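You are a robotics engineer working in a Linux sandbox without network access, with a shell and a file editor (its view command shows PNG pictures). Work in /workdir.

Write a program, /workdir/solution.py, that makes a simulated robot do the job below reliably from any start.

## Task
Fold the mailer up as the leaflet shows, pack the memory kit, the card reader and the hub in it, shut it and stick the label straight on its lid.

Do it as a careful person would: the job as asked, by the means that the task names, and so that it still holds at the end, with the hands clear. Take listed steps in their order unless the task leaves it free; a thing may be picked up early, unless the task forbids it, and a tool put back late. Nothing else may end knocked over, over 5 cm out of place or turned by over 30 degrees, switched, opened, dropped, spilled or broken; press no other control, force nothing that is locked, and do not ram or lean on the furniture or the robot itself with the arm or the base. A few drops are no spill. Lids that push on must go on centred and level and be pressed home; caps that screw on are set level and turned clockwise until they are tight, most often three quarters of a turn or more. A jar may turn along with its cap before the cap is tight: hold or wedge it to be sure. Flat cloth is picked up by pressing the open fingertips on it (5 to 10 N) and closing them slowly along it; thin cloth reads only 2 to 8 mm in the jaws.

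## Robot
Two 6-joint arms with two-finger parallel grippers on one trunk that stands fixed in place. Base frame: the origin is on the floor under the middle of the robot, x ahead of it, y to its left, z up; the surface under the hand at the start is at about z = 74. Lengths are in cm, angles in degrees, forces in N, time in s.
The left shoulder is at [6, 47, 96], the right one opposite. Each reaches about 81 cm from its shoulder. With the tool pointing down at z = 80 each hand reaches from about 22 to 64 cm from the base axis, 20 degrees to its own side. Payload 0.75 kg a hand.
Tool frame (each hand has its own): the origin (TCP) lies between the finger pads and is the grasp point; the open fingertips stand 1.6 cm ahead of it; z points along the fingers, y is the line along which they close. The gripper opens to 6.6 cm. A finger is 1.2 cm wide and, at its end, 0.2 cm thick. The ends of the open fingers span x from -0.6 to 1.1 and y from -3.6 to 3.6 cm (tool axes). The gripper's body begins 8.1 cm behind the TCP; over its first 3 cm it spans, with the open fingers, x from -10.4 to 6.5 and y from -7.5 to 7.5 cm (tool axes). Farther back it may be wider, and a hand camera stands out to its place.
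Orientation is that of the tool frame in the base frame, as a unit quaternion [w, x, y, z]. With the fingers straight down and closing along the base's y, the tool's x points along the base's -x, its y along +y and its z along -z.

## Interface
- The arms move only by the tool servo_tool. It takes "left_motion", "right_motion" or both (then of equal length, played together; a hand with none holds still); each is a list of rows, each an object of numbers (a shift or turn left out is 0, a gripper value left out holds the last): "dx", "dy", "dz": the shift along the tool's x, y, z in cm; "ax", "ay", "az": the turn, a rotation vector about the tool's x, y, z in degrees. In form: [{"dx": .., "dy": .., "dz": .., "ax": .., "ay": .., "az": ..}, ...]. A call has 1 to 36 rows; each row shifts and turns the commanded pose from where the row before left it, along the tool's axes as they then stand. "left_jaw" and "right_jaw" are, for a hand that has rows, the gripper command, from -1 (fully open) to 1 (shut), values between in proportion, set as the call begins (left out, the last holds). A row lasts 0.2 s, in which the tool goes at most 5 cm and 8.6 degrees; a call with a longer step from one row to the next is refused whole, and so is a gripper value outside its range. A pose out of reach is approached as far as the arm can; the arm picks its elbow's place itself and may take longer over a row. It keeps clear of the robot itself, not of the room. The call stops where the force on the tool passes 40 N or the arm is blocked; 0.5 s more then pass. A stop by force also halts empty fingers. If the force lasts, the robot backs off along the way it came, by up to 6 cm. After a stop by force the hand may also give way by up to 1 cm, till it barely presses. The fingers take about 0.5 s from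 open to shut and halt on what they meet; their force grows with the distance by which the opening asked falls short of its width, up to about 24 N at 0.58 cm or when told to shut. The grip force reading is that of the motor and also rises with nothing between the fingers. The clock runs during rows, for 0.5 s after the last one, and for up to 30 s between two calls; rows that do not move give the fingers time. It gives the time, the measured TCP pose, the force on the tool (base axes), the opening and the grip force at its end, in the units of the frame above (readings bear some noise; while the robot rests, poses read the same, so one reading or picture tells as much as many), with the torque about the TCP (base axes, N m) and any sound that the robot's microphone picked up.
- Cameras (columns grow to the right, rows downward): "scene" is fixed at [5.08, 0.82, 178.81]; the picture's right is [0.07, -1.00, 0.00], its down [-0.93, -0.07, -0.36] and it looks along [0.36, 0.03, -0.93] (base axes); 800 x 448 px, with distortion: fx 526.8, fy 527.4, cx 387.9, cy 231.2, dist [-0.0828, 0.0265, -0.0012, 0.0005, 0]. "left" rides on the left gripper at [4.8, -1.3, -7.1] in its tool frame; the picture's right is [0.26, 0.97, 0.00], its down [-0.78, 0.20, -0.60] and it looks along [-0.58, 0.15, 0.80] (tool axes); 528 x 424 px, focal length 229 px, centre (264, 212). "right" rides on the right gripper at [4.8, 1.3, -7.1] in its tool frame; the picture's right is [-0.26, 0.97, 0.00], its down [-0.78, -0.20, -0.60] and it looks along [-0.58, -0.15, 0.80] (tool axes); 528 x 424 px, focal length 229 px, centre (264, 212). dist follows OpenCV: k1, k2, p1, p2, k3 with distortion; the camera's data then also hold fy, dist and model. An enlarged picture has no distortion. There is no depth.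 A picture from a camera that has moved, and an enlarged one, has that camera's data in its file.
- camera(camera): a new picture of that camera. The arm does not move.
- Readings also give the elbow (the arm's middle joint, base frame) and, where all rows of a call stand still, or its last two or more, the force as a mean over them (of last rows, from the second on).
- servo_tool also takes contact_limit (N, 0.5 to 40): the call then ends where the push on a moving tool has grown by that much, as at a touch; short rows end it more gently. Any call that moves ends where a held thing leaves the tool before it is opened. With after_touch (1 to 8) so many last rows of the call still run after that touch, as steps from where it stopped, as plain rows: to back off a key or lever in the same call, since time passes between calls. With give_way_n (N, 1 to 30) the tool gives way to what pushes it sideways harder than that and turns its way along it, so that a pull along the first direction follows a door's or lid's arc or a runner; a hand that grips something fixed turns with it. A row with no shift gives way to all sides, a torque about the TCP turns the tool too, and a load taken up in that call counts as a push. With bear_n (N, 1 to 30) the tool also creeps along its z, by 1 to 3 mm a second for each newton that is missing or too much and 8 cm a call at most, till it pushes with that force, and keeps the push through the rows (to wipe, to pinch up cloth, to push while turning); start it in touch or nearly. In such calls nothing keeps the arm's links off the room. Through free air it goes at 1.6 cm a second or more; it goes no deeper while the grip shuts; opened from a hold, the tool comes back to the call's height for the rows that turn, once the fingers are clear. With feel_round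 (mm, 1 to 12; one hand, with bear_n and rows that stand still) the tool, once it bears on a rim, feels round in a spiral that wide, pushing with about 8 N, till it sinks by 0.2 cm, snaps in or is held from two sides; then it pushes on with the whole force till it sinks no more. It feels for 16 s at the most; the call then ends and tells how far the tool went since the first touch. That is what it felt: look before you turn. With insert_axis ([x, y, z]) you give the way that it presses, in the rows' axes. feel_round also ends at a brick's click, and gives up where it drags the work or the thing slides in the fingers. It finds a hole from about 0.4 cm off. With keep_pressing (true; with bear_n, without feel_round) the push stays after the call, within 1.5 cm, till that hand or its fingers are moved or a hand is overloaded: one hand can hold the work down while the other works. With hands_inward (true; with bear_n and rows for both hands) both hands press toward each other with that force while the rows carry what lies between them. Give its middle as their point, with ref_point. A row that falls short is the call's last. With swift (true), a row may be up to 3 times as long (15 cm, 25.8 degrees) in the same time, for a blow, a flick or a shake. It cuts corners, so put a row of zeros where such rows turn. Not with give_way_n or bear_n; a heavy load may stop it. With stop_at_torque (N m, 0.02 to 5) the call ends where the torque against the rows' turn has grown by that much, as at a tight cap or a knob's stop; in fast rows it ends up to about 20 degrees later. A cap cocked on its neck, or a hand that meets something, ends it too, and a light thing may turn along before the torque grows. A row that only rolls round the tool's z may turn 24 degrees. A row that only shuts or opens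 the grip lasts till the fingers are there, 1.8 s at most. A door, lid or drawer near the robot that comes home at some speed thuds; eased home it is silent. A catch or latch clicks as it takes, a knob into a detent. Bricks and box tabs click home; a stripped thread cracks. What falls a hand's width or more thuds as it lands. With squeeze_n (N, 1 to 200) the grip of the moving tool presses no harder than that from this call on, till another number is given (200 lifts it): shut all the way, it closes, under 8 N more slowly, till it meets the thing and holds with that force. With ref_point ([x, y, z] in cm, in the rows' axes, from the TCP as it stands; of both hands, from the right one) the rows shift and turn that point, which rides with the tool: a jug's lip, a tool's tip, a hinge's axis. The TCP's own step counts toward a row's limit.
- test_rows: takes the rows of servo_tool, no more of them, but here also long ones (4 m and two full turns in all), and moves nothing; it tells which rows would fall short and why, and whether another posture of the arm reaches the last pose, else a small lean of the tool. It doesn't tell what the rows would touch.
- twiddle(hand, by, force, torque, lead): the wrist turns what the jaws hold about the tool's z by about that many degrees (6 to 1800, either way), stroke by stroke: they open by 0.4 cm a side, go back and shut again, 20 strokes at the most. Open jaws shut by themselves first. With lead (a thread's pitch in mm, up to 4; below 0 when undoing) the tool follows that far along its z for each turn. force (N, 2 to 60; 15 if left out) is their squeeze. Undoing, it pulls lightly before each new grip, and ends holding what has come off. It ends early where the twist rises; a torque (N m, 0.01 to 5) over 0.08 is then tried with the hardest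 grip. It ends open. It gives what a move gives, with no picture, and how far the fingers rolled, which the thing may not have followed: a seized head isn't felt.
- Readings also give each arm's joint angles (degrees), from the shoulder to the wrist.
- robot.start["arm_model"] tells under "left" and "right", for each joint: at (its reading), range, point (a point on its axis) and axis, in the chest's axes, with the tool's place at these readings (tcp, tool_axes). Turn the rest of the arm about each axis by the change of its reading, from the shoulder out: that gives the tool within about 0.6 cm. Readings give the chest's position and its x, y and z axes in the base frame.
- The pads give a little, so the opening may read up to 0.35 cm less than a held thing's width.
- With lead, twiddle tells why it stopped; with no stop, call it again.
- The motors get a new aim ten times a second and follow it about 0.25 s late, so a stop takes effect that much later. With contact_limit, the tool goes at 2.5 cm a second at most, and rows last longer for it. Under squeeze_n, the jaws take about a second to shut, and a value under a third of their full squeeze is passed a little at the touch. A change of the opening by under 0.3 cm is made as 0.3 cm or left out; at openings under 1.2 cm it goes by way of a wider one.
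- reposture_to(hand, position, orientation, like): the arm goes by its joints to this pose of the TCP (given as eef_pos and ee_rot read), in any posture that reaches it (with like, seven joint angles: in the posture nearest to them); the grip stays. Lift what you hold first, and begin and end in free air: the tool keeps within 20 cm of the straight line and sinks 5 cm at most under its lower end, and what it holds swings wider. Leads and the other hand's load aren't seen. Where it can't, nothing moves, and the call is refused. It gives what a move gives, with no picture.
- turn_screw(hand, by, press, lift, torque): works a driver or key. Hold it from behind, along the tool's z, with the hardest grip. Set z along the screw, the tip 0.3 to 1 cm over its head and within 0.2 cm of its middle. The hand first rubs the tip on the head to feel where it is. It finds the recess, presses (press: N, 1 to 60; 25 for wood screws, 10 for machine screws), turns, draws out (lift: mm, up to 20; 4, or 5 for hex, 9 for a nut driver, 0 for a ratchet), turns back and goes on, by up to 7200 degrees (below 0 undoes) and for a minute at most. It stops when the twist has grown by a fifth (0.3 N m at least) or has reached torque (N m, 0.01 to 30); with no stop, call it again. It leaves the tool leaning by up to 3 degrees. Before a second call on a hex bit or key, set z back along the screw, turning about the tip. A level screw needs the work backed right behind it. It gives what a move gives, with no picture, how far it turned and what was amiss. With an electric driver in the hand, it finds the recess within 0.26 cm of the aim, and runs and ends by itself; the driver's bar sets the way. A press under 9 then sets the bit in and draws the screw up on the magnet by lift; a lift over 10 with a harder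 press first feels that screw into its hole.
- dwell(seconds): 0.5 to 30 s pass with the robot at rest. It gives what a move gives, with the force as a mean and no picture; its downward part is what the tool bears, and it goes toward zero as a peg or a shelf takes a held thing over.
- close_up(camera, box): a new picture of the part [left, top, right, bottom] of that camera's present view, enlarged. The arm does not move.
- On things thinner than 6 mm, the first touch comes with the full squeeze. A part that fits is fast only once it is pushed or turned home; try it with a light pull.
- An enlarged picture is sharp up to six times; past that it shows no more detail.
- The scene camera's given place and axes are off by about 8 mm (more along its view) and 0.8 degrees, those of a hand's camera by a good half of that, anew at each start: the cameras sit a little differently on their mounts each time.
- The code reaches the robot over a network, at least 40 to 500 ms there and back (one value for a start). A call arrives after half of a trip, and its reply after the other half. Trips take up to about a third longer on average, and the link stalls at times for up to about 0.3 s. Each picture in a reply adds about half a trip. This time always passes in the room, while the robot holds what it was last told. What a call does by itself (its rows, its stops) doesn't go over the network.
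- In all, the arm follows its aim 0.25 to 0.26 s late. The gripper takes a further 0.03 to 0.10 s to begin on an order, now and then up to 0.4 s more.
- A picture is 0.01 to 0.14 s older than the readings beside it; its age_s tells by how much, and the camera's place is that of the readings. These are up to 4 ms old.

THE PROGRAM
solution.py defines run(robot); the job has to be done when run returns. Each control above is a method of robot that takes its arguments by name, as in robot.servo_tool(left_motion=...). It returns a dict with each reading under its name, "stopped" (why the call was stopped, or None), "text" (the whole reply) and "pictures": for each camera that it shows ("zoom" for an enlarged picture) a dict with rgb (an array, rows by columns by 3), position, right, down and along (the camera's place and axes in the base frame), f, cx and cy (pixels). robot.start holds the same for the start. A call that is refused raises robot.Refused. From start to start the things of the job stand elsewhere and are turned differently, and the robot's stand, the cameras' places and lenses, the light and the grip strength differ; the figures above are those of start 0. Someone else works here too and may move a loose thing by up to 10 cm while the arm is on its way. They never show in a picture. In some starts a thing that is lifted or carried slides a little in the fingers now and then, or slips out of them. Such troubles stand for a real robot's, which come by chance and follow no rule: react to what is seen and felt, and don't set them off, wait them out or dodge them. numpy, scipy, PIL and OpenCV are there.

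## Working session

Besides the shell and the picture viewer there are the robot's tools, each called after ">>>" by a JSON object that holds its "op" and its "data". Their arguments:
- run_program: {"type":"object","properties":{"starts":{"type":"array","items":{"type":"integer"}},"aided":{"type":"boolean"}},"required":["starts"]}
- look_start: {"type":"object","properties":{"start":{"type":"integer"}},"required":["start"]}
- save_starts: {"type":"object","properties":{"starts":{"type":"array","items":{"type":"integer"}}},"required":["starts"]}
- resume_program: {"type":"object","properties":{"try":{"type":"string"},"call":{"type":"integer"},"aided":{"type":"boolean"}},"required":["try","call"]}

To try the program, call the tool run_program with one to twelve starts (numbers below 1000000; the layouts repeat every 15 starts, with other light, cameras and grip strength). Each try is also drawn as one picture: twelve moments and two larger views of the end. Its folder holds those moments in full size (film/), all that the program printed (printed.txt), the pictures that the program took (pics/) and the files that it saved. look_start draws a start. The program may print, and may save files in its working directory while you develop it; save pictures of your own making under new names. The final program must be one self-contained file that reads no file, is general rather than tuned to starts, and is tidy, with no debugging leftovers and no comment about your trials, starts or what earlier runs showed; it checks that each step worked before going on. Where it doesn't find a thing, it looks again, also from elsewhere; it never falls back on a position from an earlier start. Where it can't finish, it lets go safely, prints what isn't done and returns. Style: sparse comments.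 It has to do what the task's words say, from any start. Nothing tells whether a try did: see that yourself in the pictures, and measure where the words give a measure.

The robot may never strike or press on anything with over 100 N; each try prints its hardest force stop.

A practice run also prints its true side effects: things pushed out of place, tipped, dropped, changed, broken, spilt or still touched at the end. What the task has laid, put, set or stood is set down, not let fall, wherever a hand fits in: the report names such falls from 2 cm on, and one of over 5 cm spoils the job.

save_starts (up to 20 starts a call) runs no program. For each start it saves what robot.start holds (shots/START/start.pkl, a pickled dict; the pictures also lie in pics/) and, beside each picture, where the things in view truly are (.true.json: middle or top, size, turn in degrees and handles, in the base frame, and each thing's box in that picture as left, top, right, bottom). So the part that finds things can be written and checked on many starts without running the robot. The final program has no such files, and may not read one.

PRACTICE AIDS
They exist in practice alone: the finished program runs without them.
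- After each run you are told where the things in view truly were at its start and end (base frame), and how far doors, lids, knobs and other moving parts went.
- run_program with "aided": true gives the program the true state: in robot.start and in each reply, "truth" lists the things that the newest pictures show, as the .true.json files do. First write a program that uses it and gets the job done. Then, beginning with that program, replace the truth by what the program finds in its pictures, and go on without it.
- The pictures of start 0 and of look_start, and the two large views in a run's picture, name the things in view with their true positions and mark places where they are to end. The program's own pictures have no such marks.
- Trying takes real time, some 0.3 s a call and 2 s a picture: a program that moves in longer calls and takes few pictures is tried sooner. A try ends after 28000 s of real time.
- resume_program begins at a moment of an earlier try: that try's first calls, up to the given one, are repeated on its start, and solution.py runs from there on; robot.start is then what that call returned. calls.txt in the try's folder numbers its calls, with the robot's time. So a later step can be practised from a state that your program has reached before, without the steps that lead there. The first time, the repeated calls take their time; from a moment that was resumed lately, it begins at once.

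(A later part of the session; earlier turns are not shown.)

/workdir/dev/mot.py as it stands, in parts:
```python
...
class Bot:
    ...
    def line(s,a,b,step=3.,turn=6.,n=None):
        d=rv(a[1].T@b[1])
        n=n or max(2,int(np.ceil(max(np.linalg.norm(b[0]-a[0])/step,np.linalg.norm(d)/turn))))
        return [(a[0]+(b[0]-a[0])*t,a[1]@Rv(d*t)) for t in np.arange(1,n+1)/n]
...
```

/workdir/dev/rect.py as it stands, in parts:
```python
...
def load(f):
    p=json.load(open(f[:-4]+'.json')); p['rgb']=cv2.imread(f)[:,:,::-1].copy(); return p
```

```bash
cd /workdir; cat dev/mot.py dev/ex.py dev/rect.py dev/mk.sh dev/last.sh dev/mont.py
```

```text
import re
LOG=[]
_lf=open('log.txt','w')
def log(*a):
    print(*a,file=_lf); _lf.flush()
FRICTION=np.array([.3,.58,.53,.28,.18,.36])
STIFF=np.radians([71,250,240,60,75,16])
HANDS=('left','right')
class Arm:
    def __init__(s,name,start):
        s.name=name; s.chain=Chain(start['arm_model'][name],np.array(start['chest position']))
        s.read(start); s.aim=s.q.copy(); s.slip=np.array([0,-1.,0,0,0,0]); s.force=np.zeros(3); s.tip=np.array([0,0,1.6])
        s.cmd=s.chain.fk(s.command(s.aim))
    def read(s,r):
        q=np.array(r[s.name+'_joint angles'])[[0,1,3,4,5,6]]
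        s.meas=np.array(r[s.name+'_eef_pos']),qR(r[s.name+'_ee_rot'])
        s.q=.5*(q+s.chain.ik(s.meas,q)); s.width=r[s.name+'_grip_width']
    def command(s,q):
        p,R,pts,axs=s.chain.frames(q)
        def torque(x,f,n=6): return np.einsum('ij,ij->i',np.cross(x-pts,f),axs)/100*(np.arange(6)<n)
        sag=torque(pts[2],[0,0,-4.],2)+torque(pts[4],[0,0,-5.],4)+torque(p-12*R[:,2],[0,0,-1.])
        return q+FRICTION*s.slip+(torque(p+R@s.tip,s.force)-sag)/STIFF
    def step(s,pose,force):
        q=s.chain.ik(pose,s.aim); s.slip=np.clip(s.slip+(q-s.aim)/.12,-1,1); s.aim=q; s.force=force
        p,R=s.cmd; s.cmd=s.chain.fk(s.command(q))
        return dict(zip(('dx','dy','dz','ax','ay','az'),map(float,(*(R.T@(s.cmd[0]-p)),*rv(R.T@s.cmd[1])))))
    def pose(s): return s.chain.fk(s.aim)
class Bot:
    def __init__(s,robot):
        s.robot=robot; s.r=robot.start; s.arm={h:Arm(h,s.r) for h in HANDS}; s.scene=s.r['pictures'].get('scene')
    def pose(s,h): return s.arm[h].meas
    def aim(s,h): return s.arm[h].pose()
    def play(s,paths,jaw=None,force={},free=False,**kw):
        n=max(len(v) for v in paths.values())
        paths={h:list(v)+[v[-1]]*(n-len(v)) for h,v in paths.items()}
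        f0={h:s.arm[h].force.copy() for h in paths}
        for i in range(0,n,36):
            a={}
            for h,v in paths.items():
                f1=np.array(force.get(h,f0[h]),float)
                a[h+'_motion']=[s.arm[h].step(v[k],f1[k] if f1.ndim>1 else f0[h]+(f1-f0[h])*min(1,(k+1)/min(n,4))) for k in range(i,min(n,i+36))]
            a.update({h+'_jaw':j for h,j in (jaw or {}).items()})
            s.r=s.robot.servo_tool(**a,**kw); st=s.r['stopped']
            for arm in s.arm.values(): arm.read(s.r)
            LOG.append(dict(r={k:v for k,v in s.r.items() if k!='pictures'},arm={h:(a.aim.copy(),a.slip.copy(),a.force.copy(),a.cmd,a.q) for h,a in s.arm.items()},moved=list(paths),free=free))
            extra=[l for l in s.r['text'].split('\n') if not re.match(r'(time|left_|right_|chest|left joints|right joints|truth|stops so far)',l)]
            if extra: log('  !!',s.r['time'],extra)
            if st:
                for h in paths:
                    a=s.arm[h]; a.cmd=a.meas; a.aim=a.q.copy(); a.force=np.zeros(3)
                return st
        if free:
            for h in paths:
                a=s.arm[h]; a.cmd=a.chain.fk(a.command(a.aim)+.6*(a.q-a.aim)*(np.abs(a.slip)>.99))
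    def line(s,a,b,step=3.,turn=6.,n=None):
        d=rv(a[1].T@b[1])
        n=n or max(2,int(np.ceil(max(np.linalg.norm(b[0]-a[0])/step,np.linalg.norm(d)/turn))))
        return [(a[0]+(b[0]-a[0])*t,a[1]@Rv(d*t)) for t in np.arange(1,n+1)/n]
    def go(s,step=3.,jaw=None,force={},free=False,kw={},turn=6.,**to):
        to={h:(np.array(v[0],float),v[1]) for h,v in to.items()}
        n=max(len(s.line(s.aim(h),v,step,turn)) for h,v in to.items())
        return s.play({h:s.line(s.aim(h),v,n=n) for h,v in to.items()},jaw,force,free,**kw)
    def grip(s,**j): s.play({h:[s.aim(h)]*3 for h in j},j)
    def press(s,**f): s.play({h:[s.aim(h)]*4 for h in f},force=f)
    def pic(s,c):
        r=s.robot.camera(camera=c); s.truth=r.get('truth'); p=r['pictures'][c]
        LOG.append(dict(pic=c,r={k:v for k,v in s.r.items() if k!='pictures'},cam=p,truth=s.truth)); return p
    def zoom(s,P,size,c='scene'):
        cam=s.scene
        d=np.array(P)-cam['position']; z=d@cam['along']; x=cam['cx']+cam['f']*d@cam['right']/z; y=cam['cy']+cam['f']*d@cam['down']/z
        h=min(cam['f']*size/z/2,223); w=h*800/448
        x=np.clip(x,w,800-w); y=np.clip(y,h,448-h)
        r=s.robot.close_up(camera=c,box=[int(x-w),int(y-h),int(x+w),int(y+h)]); s.truth=r.get('truth'); return r['pictures']['zoom']
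    def save(s): pickle.dump(LOG,open('log.pkl','wb'))
def tr(b,name):
    for t in b.truth or []:
        if t['name']==name: return t
def ang(b,tag=''):
    m=tr(b,'mailer')
    log(tag,'t',b.r['time'],m and (m['centre'],m['yaw'],m['tilt']),{''.join(w[0] for w in t['name'].split()[1:]):t['now'] for t in b.truth or [] if 'now' in t and abs(t['now'])>1})
class Fr:
    def __init__(s,c,yaw): s.c=np.array([c[0],c[1],74.]); s.R=Rz(yaw)
    def p(s,u,v,w): return s.c+s.R@[u,v,w]
    def tool(s,pt,R,tip=(0,0,1.6)):
        R=s.R@R; return s.p(*pt)-R@np.array(tip),R
D0=Rz(90)@DOWN   # in mailer frame: fingers down, closing along u, camera toward the front

def shift(b,h,d,step=.4,**k): b.go(step=step,**k,**{h:(b.aim(h)[0]+d,b.aim(h)[1])})
def where(b,F,h):
    t=b.arm[h].tip; p,S=b.pose(h); a=b.aim(h)
    return F.R.T@(p+S@t-F.c),F.R.T@(a[0]+a[1]@t-F.c),b.arm[h].q-b.arm[h].aim,b.r[h+'_force']
def resume(robot,run_dir):
    import glob
    L=pickle.load(open(glob.glob('/workdir/runs/%s*/log.pkl'%run_dir)[0],'rb'))
    b=Bot.__new__(Bot); b.robot=robot; b.r=robot.start
    st=pickle.load(open('/workdir/shots/%s/start.pkl'%glob.glob('/workdir/runs/%s*'%run_dir)[0].split('start')[-1],'rb'))
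    b.arm={h:Arm(h,st) for h in HANDS}; b.scene=st['pictures']['scene']
    l=[l for l in L if 'arm' in l and l['r']['time']<=robot.start.get('time',1e9)+.01][-1]
    for h,a in b.arm.items():
        a.aim,a.slip,a.force,a.cmd,_=l['arm'][h]; a.read(l['r'])
    b.r=l['r']; LOG.append(l)
    return b
def arc(b,F,h,c,e0,r,a0,a1,Rf,f,step=5):
    # tip goes round the hinge through c; e0 = direction of the flat panel
    A=np.linspace(a0,a1,int(abs(a1-a0)/step)+2)[1:]
    E=[np.cos(np.radians(a))*np.array(e0)+np.sin(np.radians(a))*np.array([0,0,1.]) for a in A]
    b.play({h:[F.tool(np.array(c)+r*e,Rf(a),b.arm[h].tip) for a,e in zip(A,E)]},force={h:[-f*F.R@e for e in E]})
import numpy as np, cv2, json, pickle
def proj(p,P):
    d=P-np.asarray(p['position']); z=d@np.asarray(p['along'])
    x=d@np.asarray(p['right'])/z; y=d@np.asarray(p['down'])/z
    if 'dist' in p:
        k1,k2,p1,p2,k3=p['dist']; r2=x*x+y*y; k=1+k1*r2+k2*r2**2+k3*r2**3
        x,y=x*k+2*p1*x*y+p2*(r2+2*x*x), y*k+p1*(r2+2*y*y)+2*p2*x*y
    return np.stack([p['cx']+p['f']*x,p['cy']+p.get('fy',p['f'])*y],-1)
def load(f):
    p=json.load(open(f[:-4]+'.json')); p['rgb']=cv2.imread(f)[:,:,::-1].copy(); return p
cd /workdir/dev; cat base.py kin.py mot.py ex.py $@ > ../solution.py
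#!/bin/bash
# prints log of the latest run and makes /tmp/a.png from its pictures: last.sh cols scale [glob]
d=$(ls -d /workdir/runs/* | sort | tail -1); echo $d; cat $d/log.txt
fs=$(ls $d/pics/${3:-*}.png | grep -v /000_)
[ -n "$fs" ] && python3 /workdir/dev/mont.py /tmp/a.png ${1:-3} ${2:-0.65} $fs
import sys
from PIL import Image, ImageDraw
# usage: mont.py out cols scale files...
out,cols,sc=sys.argv[1],int(sys.argv[2]),float(sys.argv[3])
fs=sys.argv[4:]
ims=[Image.open(f).convert('RGB') for f in fs]
ims=[i.resize((int(i.width*sc),int(i.height*sc)),Image.LANCZOS) for i in ims]
w=max(i.width for i in ims);h=max(i.height for i in ims)
W=Image.new('RGB',(w*cols,h*((len(ims)+cols-1)//cols)))
d=ImageDraw.Draw(W)
for k,i in enumerate(ims):
    W.paste(i,((k%cols)*w,(k//cols)*h)); d.text(((k%cols)*w+3,(k//cols)*h+3),fs[k].split('/')[-1][:-4],fill=(255,0,255))
W.save(out)
```

View /workdir/start0/pics/000_scene.png

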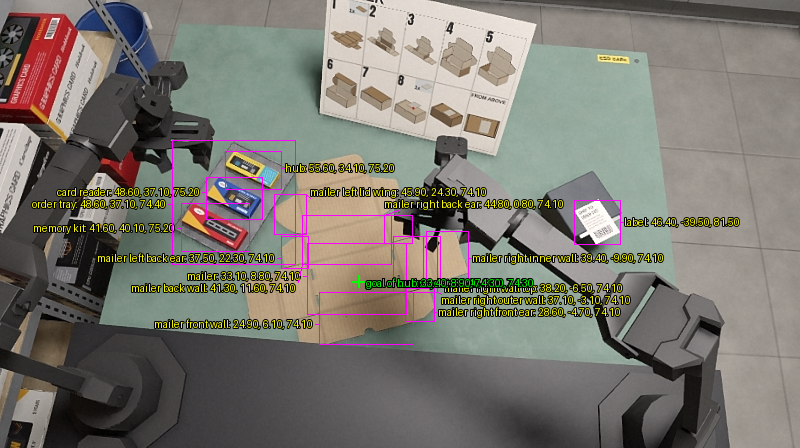

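```bash
cd /workdir; python3 -c "
import json
t=json.load(open('shots/0/pics/000_scene.true.json'))
for x in (t if isinstance(t,list) else t['things']): print(x)
"; ls runs/003_start0/pics runs/004_start0/pics runs/017_start0/pics; cat dev/e5.py; cat dev/e4.py
```

```text
{'name': 'mailer', 'centre': [33.1, 8.8, 74.1], 'size': [18.6, 10.8, 0.3], 'yaw': -71.0, 'tilt': 0, 'foot_top_z': [74.0, 74.3], 'box': [307, 243, 406, 314]}
{'name': 'memory kit', 'centre': [41.6, 40.1, 75.2], 'size': [14.0, 4.6, 1.6], 'yaw': 67.0, 'tilt': 0, 'foot_top_z': [74.4, 76.0], 'box': [181, 203, 249, 251]}
{'name': 'mailer inside', 'top': [33.4, 8.9, 74.3], 'size': [14.2, 8.1], 'yaw': -71.0}
{'name': 'card reader', 'centre': [48.6, 37.1, 75.2], 'size': [11.0, 5.0, 1.6], 'yaw': 67.0, 'tilt': 0, 'foot_top_z': [74.4, 76.0], 'box': [206, 177, 262, 219]}
{'name': 'hub', 'centre': [55.6, 34.1, 75.2], 'size': [12.0, 4.0, 1.6], 'yaw': 67.0, 'tilt': 0, 'foot_top_z': [74.4, 76.0], 'box': [225, 151, 281, 189]}
{'name': 'label', 'centre': [46.4, -39.5, 81.5], 'size': [6.0, 8.0, 0.0], 'yaw': -59.0, 'tilt': 0, 'foot_top_z': [81.4, 81.6], 'box': [574, 200, 620, 244]}
{'name': 'mailer right wall top', 'centre': [38.2, -6.5, 74.1], 'moves': 'turns', 'axis': [-0.95, -0.32, 0.0], 'pivot': [38.1, -6.2, 74.1], 'now': 0.0, 'shut_open': [90.0, 0.0], 'box': [423, 236, 440, 282]}
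{'name': 'mailer right outer wall', 'centre': [37.1, -3.1, 74.1], 'moves': 'turns', 'axis': [-0.95, -0.32, 0.0], 'pivot': [36.0, 0.0, 74.1], 'now': -0.0, 'shut_open': [90.0, 0.0], 'box': [393, 236, 437, 292]}
{'name': 'mailer right inner wall', 'centre': [39.4, -9.9, 74.1], 'handles': [[40.1, -12.2, 74.1]], 'moves': 'turns', 'axis': [-0.95, -0.32, 0.0], 'pivot': [38.3, -6.8, 74.1], 'now': 0.0, 'shut_open': [90.0, 0.0], 'box': [426, 231, 468, 282]}
{'name': 'mailer right front ear', 'centre': [28.6, -4.7, 74.1], 'handles': [[29.6, -6.3, 74.1]], 'moves': 'turns', 'axis': [-0.95, -0.32, 0.0], 'pivot': [27.7, -2.5, 74.1], 'now': -0.0, 'shut_open': [90.0, 0.0], 'box': [405, 288, 434, 321]}
{'name': 'mailer right back ear', 'centre': [44.8, 0.8, 74.1], 'handles': [[45.0, -1.1, 74.1]], 'moves': 'turns', 'axis': [-0.95, -0.32, 0.0], 'pivot': [44.2, 3.1, 74.1], 'now': 0.0, 'shut_open': [90.0, 0.0], 'box': [384, 215, 412, 243]}
{'name': 'order tray', 'centre': [48.6, 37.1, 74.4], 'size': [17.0, 24.0, 0.8], 'yaw': 67.0, 'tilt': 0, 'foot_top_z': [74.0, 74.8], 'box': [172, 140, 295, 264]}
{'name': 'mailer front wall', 'centre': [24.9, 6.1, 74.1], 'moves': 'turns', 'axis': [-0.32, 0.95, 0.0], 'pivot': [27.9, 7.1, 74.1], 'now': 0.0, 'shut_open': [90.0, 0.0], 'box': [319, 292, 413, 344]}
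{'name': 'mailer left lid wing', 'centre': [45.9, 24.3, 74.1], 'handles': [[46.1, 26.9, 74.1]], 'moves': 'turns', 'axis': [0.95, 0.32, 0.0], 'pivot': [46.5, 22.0, 74.1], 'now': 0.0, 'shut_open': [90.0, 0.0], 'box': [274, 194, 306, 234]}
{'name': 'mailer back wall', 'centre': [41.3, 11.6, 74.1], 'moves': 'turns', 'axis': [0.32, -0.95, 0.0], 'pivot': [38.2, 10.5, 74.1], 'now': -0.0, 'shut_open': [90.0, 0.0], 'box': [302, 215, 391, 264]}
{'name': 'mailer left back ear', 'centre': [37.5, 22.3, 74.1], 'handles': [[36.5, 23.9, 74.1]], 'moves': 'turns', 'axis': [0.95, 0.32, 0.0], 'pivot': [38.5, 20.1, 74.1], 'now': 0.0, 'shut_open': [90.0, 0.0], 'box': [281, 236, 308, 268]}
runs/003_start0/pics:
000_left.json
000_left.png
000_right.json
000_right.png
000_scene.json
000_scene.png
001_zoom.json
001_zoom.png
002_zoom.json
002_zoom.png
003_zoom.json
003_zoom.png
004_zoom.json
004_zoom.png
005_zoom.json
005_zoom.png
006_zoom.json
006_zoom.png
007_zoom.json
007_zoom.png
008_zoom.json
008_zoom.png

runs/004_start0/pics:
000_left.json
000_left.png
000_right.json
000_right.png
000_scene.json
000_scene.png
043_right.json
043_right.png
048_right.json
048_right.png
059_right.json
059_right.png

runs/017_start0/pics:
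000_left.json
000_left.png
000_right.json
000_right.png
000_scene.json
000_scene.png
002_zoom.json
002_zoom.png
003_zoom.json
003_zoom.png
004_zoom.json
004_zoom.png
005_zoom.json
005_zoom.png
006_zoom.json
006_zoom.png
007_zoom.json
007_zoom.png
020_left.json
020_left.png
023_left.json
023_left.png
025_left.json
025_left.png
028_left.json
028_left.png
030_left.json
030_left.png
033_left.json
033_left.png
036_left.json
036_left.png
038_left.json
038_left.png
041_left.json
041_left.png
043_left.json
043_left.png
045_left.json
045_left.png
048_left.json
048_left.png
051_left.json
051_left.png
053_left.json
053_left.png
055_left.json
055_left.png
058_left.json
058_left.png
062_right.json
062_right.png
064_right.json
064_right.png
067_right.json
067_right.png
069_right.json
069_right.png
071_right.json
071_right.png
074_right.json
074_right.png
076_right.json
076_right.png
079_right.json
079_right.png
081_right.json
081_right.png
083_right.json
083_right.png
086_right.json
086_right.png
088_right.json
088_right.png
091_right.json
091_right.png
093_right.json
093_right.png
096_right.json
096_right.png
098_right.json
098_right.png
def run(robot):
    b=Bot(robot); F=Fr([33.1,8.8],-71.2); rng=np.random.default_rng(1)
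    park={'left':([35,50,105],DOWN),'right':([35,-40,105],DOWN)}
    b.go(**park,free=True)
    for u,v in ((-12,-4),(12,-4),(-8,14),(8,14),(0,24),(0,4)):
        p=b.zoom(F.p(u,v,0),22 if v!=4 else 50); LOG.append(dict(pic='zoom',cam=p))
    for x in (16,18,20,22,24):
      for name,R in (('y',DOWN),('x',Rz(90)@DOWN)):
        p,S=b.arm['right'].cmd; rows=[]
        for q,T in ((np.array([x,-10,100.]),R),)+tuple((np.array([x,-10,z]),R) for z in np.arange(92,75,-1.)):
            rows.append(dict(zip(('dx','dy','dz','ax','ay','az'),map(float,(*(S.T@(q-p)),*rv(S.T@T)))))); p,S=q,T
        log(x,name,robot.test_rows(right_motion=rows)['text'][:160])
    for h,sg in(('left',-1),('right',1)):
        for i in range(16):
            z=rng.uniform(6,22); R=Rv([rng.uniform(-5,20),sg*rng.uniform(-15,35),0])@Rz(rng.uniform(-90,90))@D0
            b.go(free=True,**{h:F.tool((sg*rng.uniform(-2,14),rng.uniform(2,14),z),R)}); b.pic(h)
        b.go(free=True,**{h:park[h]})
    b.save()
def run(robot):
    b=Bot(robot); rng=np.random.default_rng(0)
    b.grip(left=1,right=1)
    for pl,pr,tl in (((32,45),(35,-15),(0,0,0)),((38,38),(40,-12),(25,0,0)),((30,50),(50,-8),(0,-20,0))):
        Rs={'left':Rv(np.array(tl)*[-1,1,1])@DOWN,'right':Rv(tl)@DOWN}; P={'left':pl,'right':pr}
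        at=lambda z:{h:(np.array([*P[h],z])-Rs[h][:,2]*1.6,Rs[h]) for h in HANDS}
        b.go(**at(86),free=True)
        for z in (80,77,75.5): b.go(**at(z),free=True,step=1)
        b.go(**at(73.8),step=.4)
        for i in range(14):
            f=lambda:np.array([*rng.uniform(-5,5,2),-rng.uniform(10,24)])
            b.press(left=f(),right=f()); LOG[-1]['pin']=1
        b.go(**at(80),force=dict(left=[0,0,0],right=[0,0,0]),step=1)
    b.save()
```

```bash
cd /workdir; python3 dev/mont.py /tmp/a.png 2 0.9 runs/003_start0/pics/00[1-8]_zoom.png; cat dev/e3.py; cat dev/e2.py
```

```text
def run(robot):
    b=resume(robot,'015'); F=Fr([35.5,11.3],-86.7)
    def look(tag):
        b.pic('right'); ang(b,tag)
    tip=np.array((0,0,1.6)); b.arm['right'].tip=tip
    T=lambda a:Rv([0,a,0])@D0
    b.go(right=F.tool((24,0,10),T(35),tip),step=1,jaw=dict(right=1))
    b.go(right=F.tool((23,0,3),T(35),tip),step=1)
    b.go(right=F.tool((20.5,0,2),T(35),tip),step=1)
    for A in (110,135,165):
        arc(b,F,'right',(16.4,0,.3),(1,0,0),4.5,25,A,lambda a:T(35),0,8); look('fold')
        arc(b,F,'right',(16.4,0,.3),(1,0,0),4.5,A,25,lambda a:T(35),0,8); look(' rest')
    b.save()
def run(robot):
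    b=Bot(robot)
    b.go(left=([35,20,95],DOWN),right=([35,-20,100],DOWN))
    for j in (-1,1):
      b.grip(left=j)
      for a in (0,90):
        b.go(left=([35,20,95],Rz(-a)@DOWN)); b.zoom([35,20,104],30)
    b.go(left=([35,20,95],DOWN))
    rng=np.random.default_rng(0)
    for i in range(60):
        to={}
        for h,sg in(('left',1),('right',-1)):
            if i%4==0:
                p=np.array([rng.uniform(28,45),sg*rng.uniform(15,30),rng.uniform(85,95)]); R=Rv([rng.uniform(-40,10)*sg,rng.uniform(-20,10),0])@Rz(rng.uniform(-60,60))@DOWN
            else:
                p=b.cmd[h][0]+rng.normal(0,1.2,3); R=Rv(rng.normal(0,2,3))@b.cmd[h][1]
            to[h]=(p,R)
        b.go(step=3 if i%4==0 else 1,**to)
    b.save()
```

View /tmp/a.png

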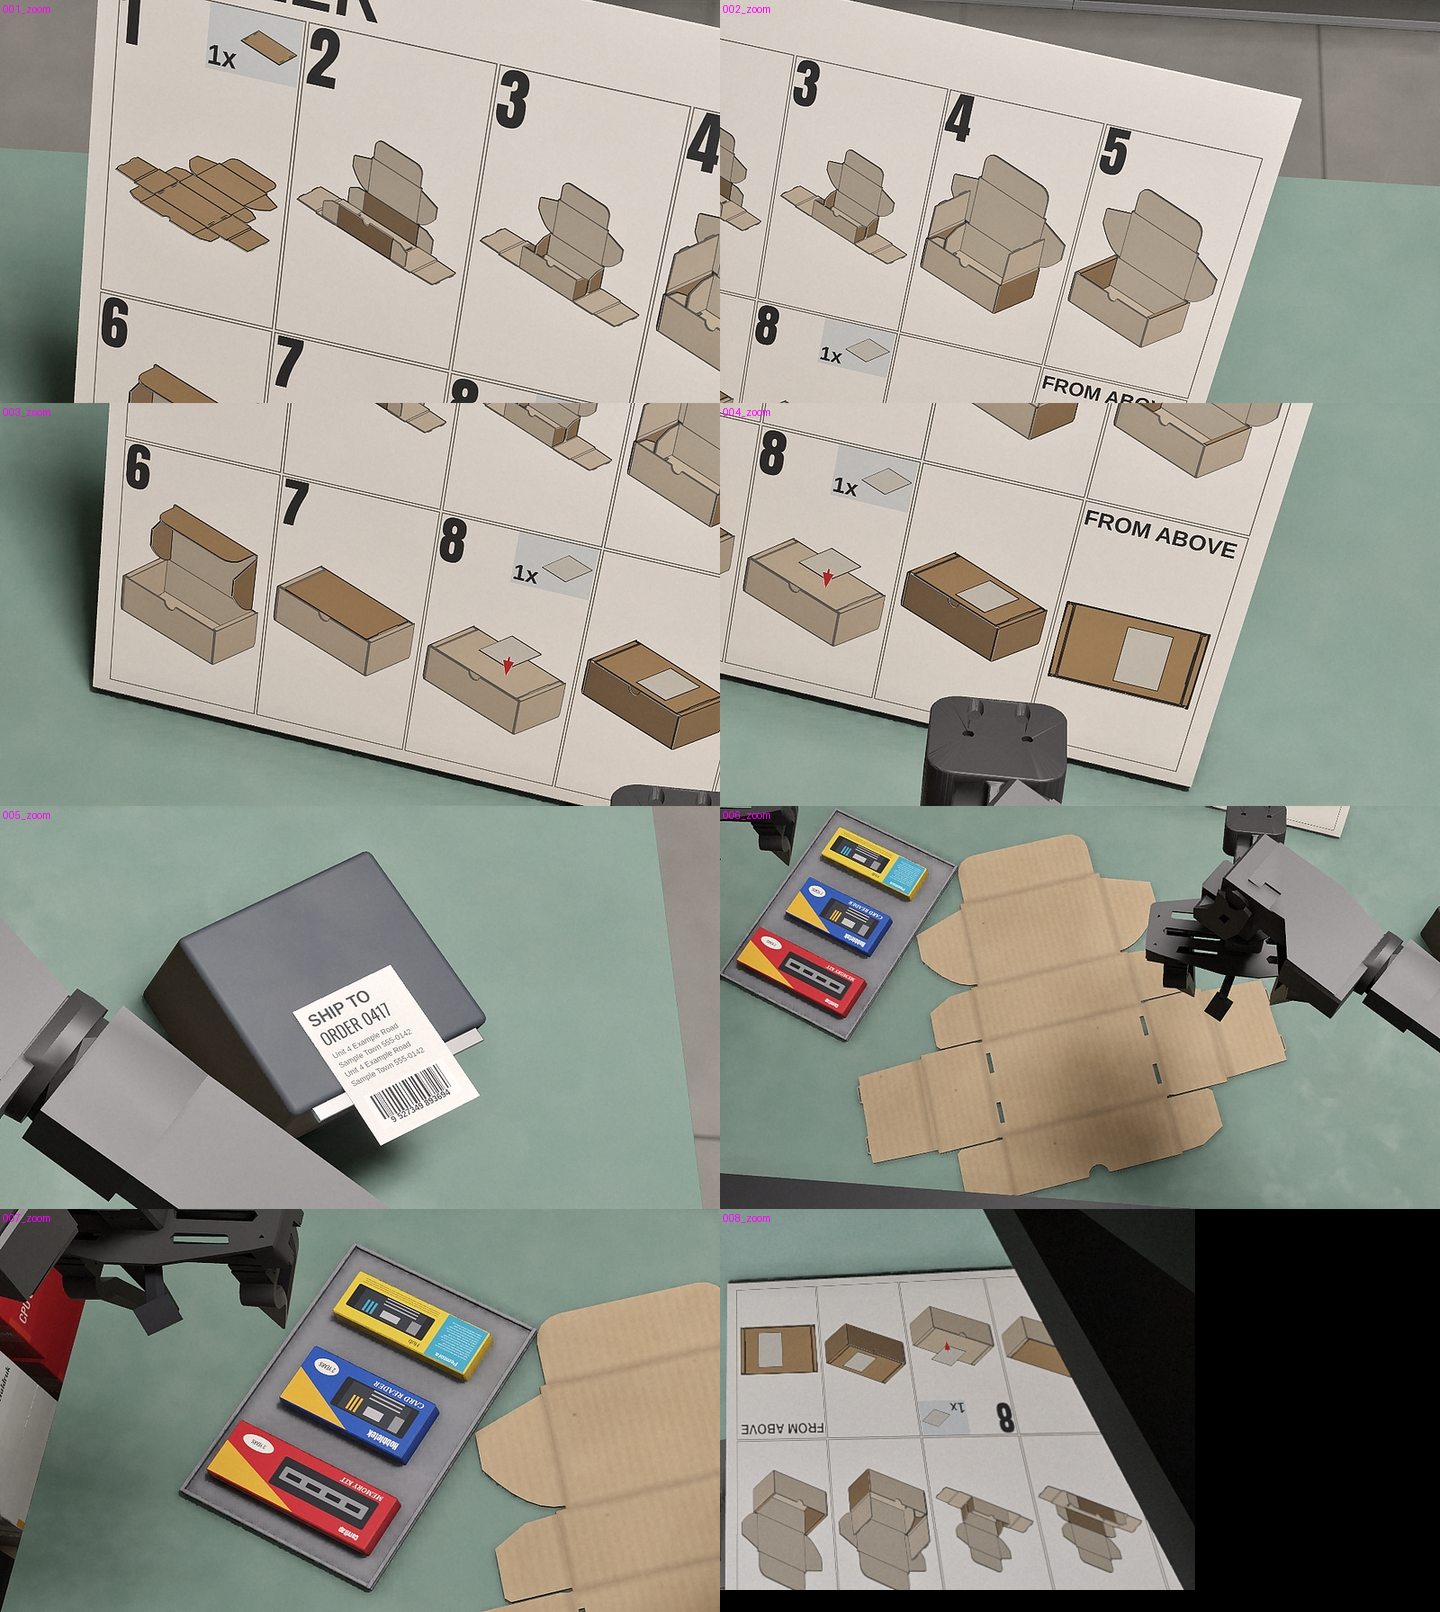

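```bash
cd /workdir; cat > dev/lay.py <<'E'
import json,glob,numpy as np,cv2,pickle
H=[(0,-11.8),(9,-11.8),(9,-11.55),(11.3,-11.55),(13.87,-10.15),(13.87,-5.6),(15.84,-5.52),(22.7,-4.82),(22.7,4.82),(15.84,5.52),(13.87,5.6),(13.87,10.15),(11.3,11.55),(8.2,11.87),(8.2,12.2),(11.5,14),(13.7,16.7),(13.7,19.7),(8.2,21.6),(7.68,22.25),(7.68,26.2),(5.7,28.2)]
O=np.array(H+[(-u,v) for u,v in H[::-1]])
tiles=[]
for s in range(15):
    T={}
    for f in glob.glob(f'shots/{s}/pics/*.true.json'):
        t=json.load(open(f))
        for x in (t if isinstance(t,list) else t['things']): T[x['name']]=x
    st=pickle.load(open(f'shots/{s}/start.pkl','rb'))
    im=np.full((280,480,3),255,np.uint8); px=lambda P:np.int32(np.c_[240-P[:,1]*3.6,280-P[:,0]*3.6])
    def put(P,t,c,yaw=None):
        a=np.radians(t['yaw']); R=np.array([[np.cos(a),-np.sin(a)],[np.sin(a),np.cos(a)]])
        cv2.polylines(im,[px(P@R.T+t['centre'][:2])],True,c,1,cv2.LINE_AA)
    box=lambda a,b:np.array([[a,b],[-a,b],[-a,-b],[a,-b]])/2
    for n,t in T.items():
        if 'size' in t and 'centre' in t: put(box(*t['size'][:2]),t,(0,0,0))
    if 'mailer' in T: put(O,T['mailer'],(0,100,200))
    if 'label' in T: put(box(10,10)+[0,4.3],T['label'],(200,0,0))
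    cv2.line(im,(0,280-68),(480,280-68),(0,0,255))
    for y in (47,-47): cv2.circle(im,tuple(map(int,px(np.array([[6,y]]))[0])),int(59*3.6),(0,180,0))
    cv2.putText(im,str(s),(5,20),0,.7,(0,0,0),2); tiles.append(im)
    print(s,{n:(t['centre'][:2],t['yaw']) for n,t in T.items() if n in('mailer','label','order tray')},[n for n in T if not n.startswith('mailer') and n not in('label','order tray','hub','card reader','memory kit')],st['chest position'],st['arm_model']['left']['point'][1])
cv2.imwrite('/tmp/a.png',np.vstack([np.hstack(tiles[i:i+3]) for i in range(0,15,3)]))
E
python3 dev/lay.py
```

```text
0 {'mailer': ([33.1, 8.8], -71.0), 'label': ([46.4, -39.5], -59.0), 'order tray': ([48.6, 37.1], 67.0)} [] [-0.01, 0.0, 96.01] [6.0, 47.0, 0.0]
1 {'mailer': ([36.8, 7.6], -113.0), 'label': ([43.1, -29.7], -119.0), 'order tray': ([49.6, 39.4], 92.0)} [] [-0.0, -0.01, 96.01] [6.0, 47.0, 0.0]
2 {'mailer': ([32.4, 0.1], -95.0), 'label': ([35.8, -39.3], -52.0), 'order tray': ([36.6, 41.2], 102.0)} [] [0.0, 0.01, 96.0] [6.0, 47.0, 0.0]
3 {'mailer': ([35.4, 11.3], -87.0), 'label': ([32.9, -32.3], -95.0), 'order tray': ([52.9, 40.9], 82.0)} [] [-0.01, 0.0, 96.0] [6.0, 47.0, 0.0]
4 {'mailer': ([37.6, 14.1], -63.0), 'label': ([43.4, -23.0], -122.0), 'order tray': ([36.7, 55.5], -125.0)} [] [-0.01, 0.01, 95.99] [6.0, 47.0, 0.0]
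5 {'mailer': ([34.3, 8.9], -129.0), 'label': ([45.6, -25.7], -100.0)} [] [-0.01, 0.01, 96.0] [6.0, 47.0, 0.0]
6 {'mailer': ([32.5, 14.2], -88.0), 'label': ([34.1, -28.1], -103.0), 'order tray': ([47.0, 48.5], -117.0)} [] [0.02, 0.01, 95.99] [6.0, 47.0, 0.0]
7 {'mailer': ([36.1, 14.9], -90.0), 'label': ([38.8, -26.5], -66.0)} [] [0.01, 0.01, 96.0] [6.0, 47.0, 0.0]
8 {'mailer': ([37.3, -8.7], -109.0), 'label': ([42.3, -41.3], -69.0), 'order tray': ([53.2, 28.8], 172.0)} [] [0.0, 0.01, 96.0] [6.0, 47.0, 0.0]
9 {'mailer': ([37.5, 1.9], -61.0), 'label': ([40.6, -34.0], -92.0)} [] [0.02, -0.0, 95.98] [6.0, 47.0, 0.0]
10 {'mailer': ([33.6, -12.5], -66.0), 'label': ([45.1, -41.2], -72.0)} [] [-0.01, 0.02, 96.0] [6.0, 47.0, 0.0]
11 {'mailer': ([38.1, -1.3], -87.0), 'label': ([47.0, -33.7], -108.0), 'order tray': ([55.2, 42.5], 132.0)} [] [0.0, -0.02, 95.99] [6.0, 47.0, 0.0]
12 {'mailer': ([38.7, 5.8], -56.0), 'label': ([45.8, -33.6], -78.0), 'order tray': ([38.3, 44.7], -101.0)} [] [-0.01, 0.01, 96.0] [6.0, 47.0, 0.0]
13 {'mailer': ([41.7, 14.4], -57.0), 'label': ([39.1, -28.4], -52.0), 'order tray': ([54.3, 50.7], -75.0)} [] [-0.0, 0.03, 96.0] [6.0, 47.0, 0.0]
14 {'mailer': ([33.7, -0.5], -118.0), 'label': ([43.1, -30.4], -96.0), 'order tray': ([45.1, 41.7], 44.0)} [] [0.0, 0.01, 96.0] [6.0, 47.0, 0.0]
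```

View /tmp/a.png

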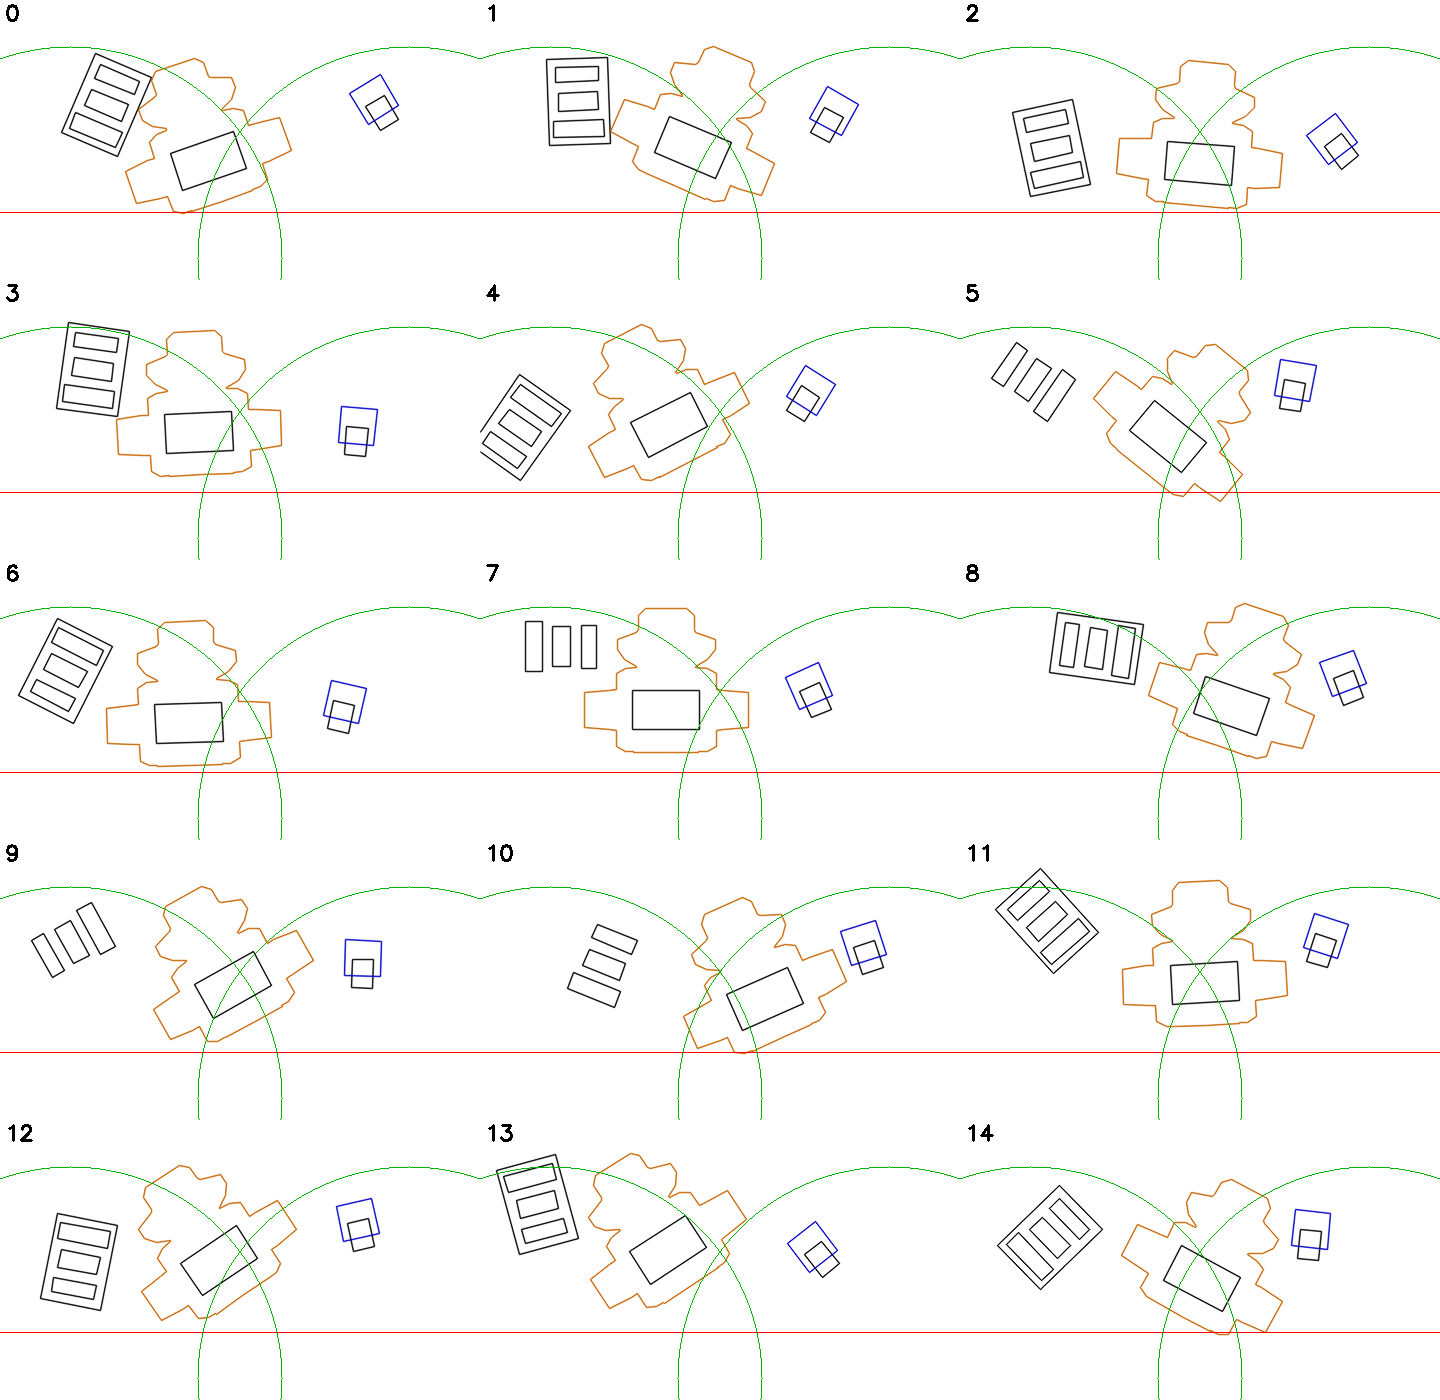

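```bash
cd /workdir; ls runs/005_start2/pics runs/006_start3/pics; python3 dev/mont.py /tmp/a.png 2 0.95 runs/005_start2/pics/0*zoom.png; python3 -c "
import pickle
s=pickle.load(open('shots/3/start.pkl','rb')); print(s['arm_model']['right'])"
```

```text
runs/005_start2/pics:
000_left.json
000_left.png
000_right.json
000_right.png
000_scene.json
000_scene.png
004_zoom.json
004_zoom.png
007_zoom.json
007_zoom.png
011_zoom.json
011_zoom.png
013_zoom.json
013_zoom.png

runs/006_start3/pics:
000_left.json
000_left.png
000_right.json
000_right.png
000_scene.json
000_scene.png
003_zoom.json
003_zoom.png
008_zoom.json
008_zoom.png
009_right.json
009_right.png
011_zoom.json
011_zoom.png
014_zoom.json
014_zoom.png
016_zoom.json
016_zoom.png
018_zoom.json
018_zoom.png
019_right.json
019_right.png
{'at': [56.61, 39.16, 0.0, 42.56, 0.05, 99.71, 56.11], 'range': [[-175.0, 175.0], [-104.0, 70.0], [0.0, 0.0], [2.0, 178.0], [-175.0, 175.0], [-105.0, 126.0], [-175.0, 175.0]], 'point': [[6.0, -47.0, -4.81], [6.0, -47.0, 0.0], [6.0, -47.0, 0.0], [18.97, -27.33, 19.5], [29.86, -10.8, 22.38], [35.31, -2.54, 23.82], [35.15, -2.75, 13.35]], 'axis': [[0.0, 0.0, 1.0], [-0.8349, 0.5504, 0.0], [0.0, 0.0, 0.0], [-0.8349, 0.5504, 0.0], [0.5446, 0.8262, 0.1441], [-0.835, 0.5503, 0.0008], [-0.0144, -0.0203, -0.9997]], 'slides': [False, False, False, False, False, False, False], 'tcp': [35.03, -2.95, 3.86], 'tool_axes': [[-0.9999, -0.0079, 0.0137], [-0.0082, 0.9998, -0.0202], [-0.0136, -0.0203, -0.9997]]}
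```

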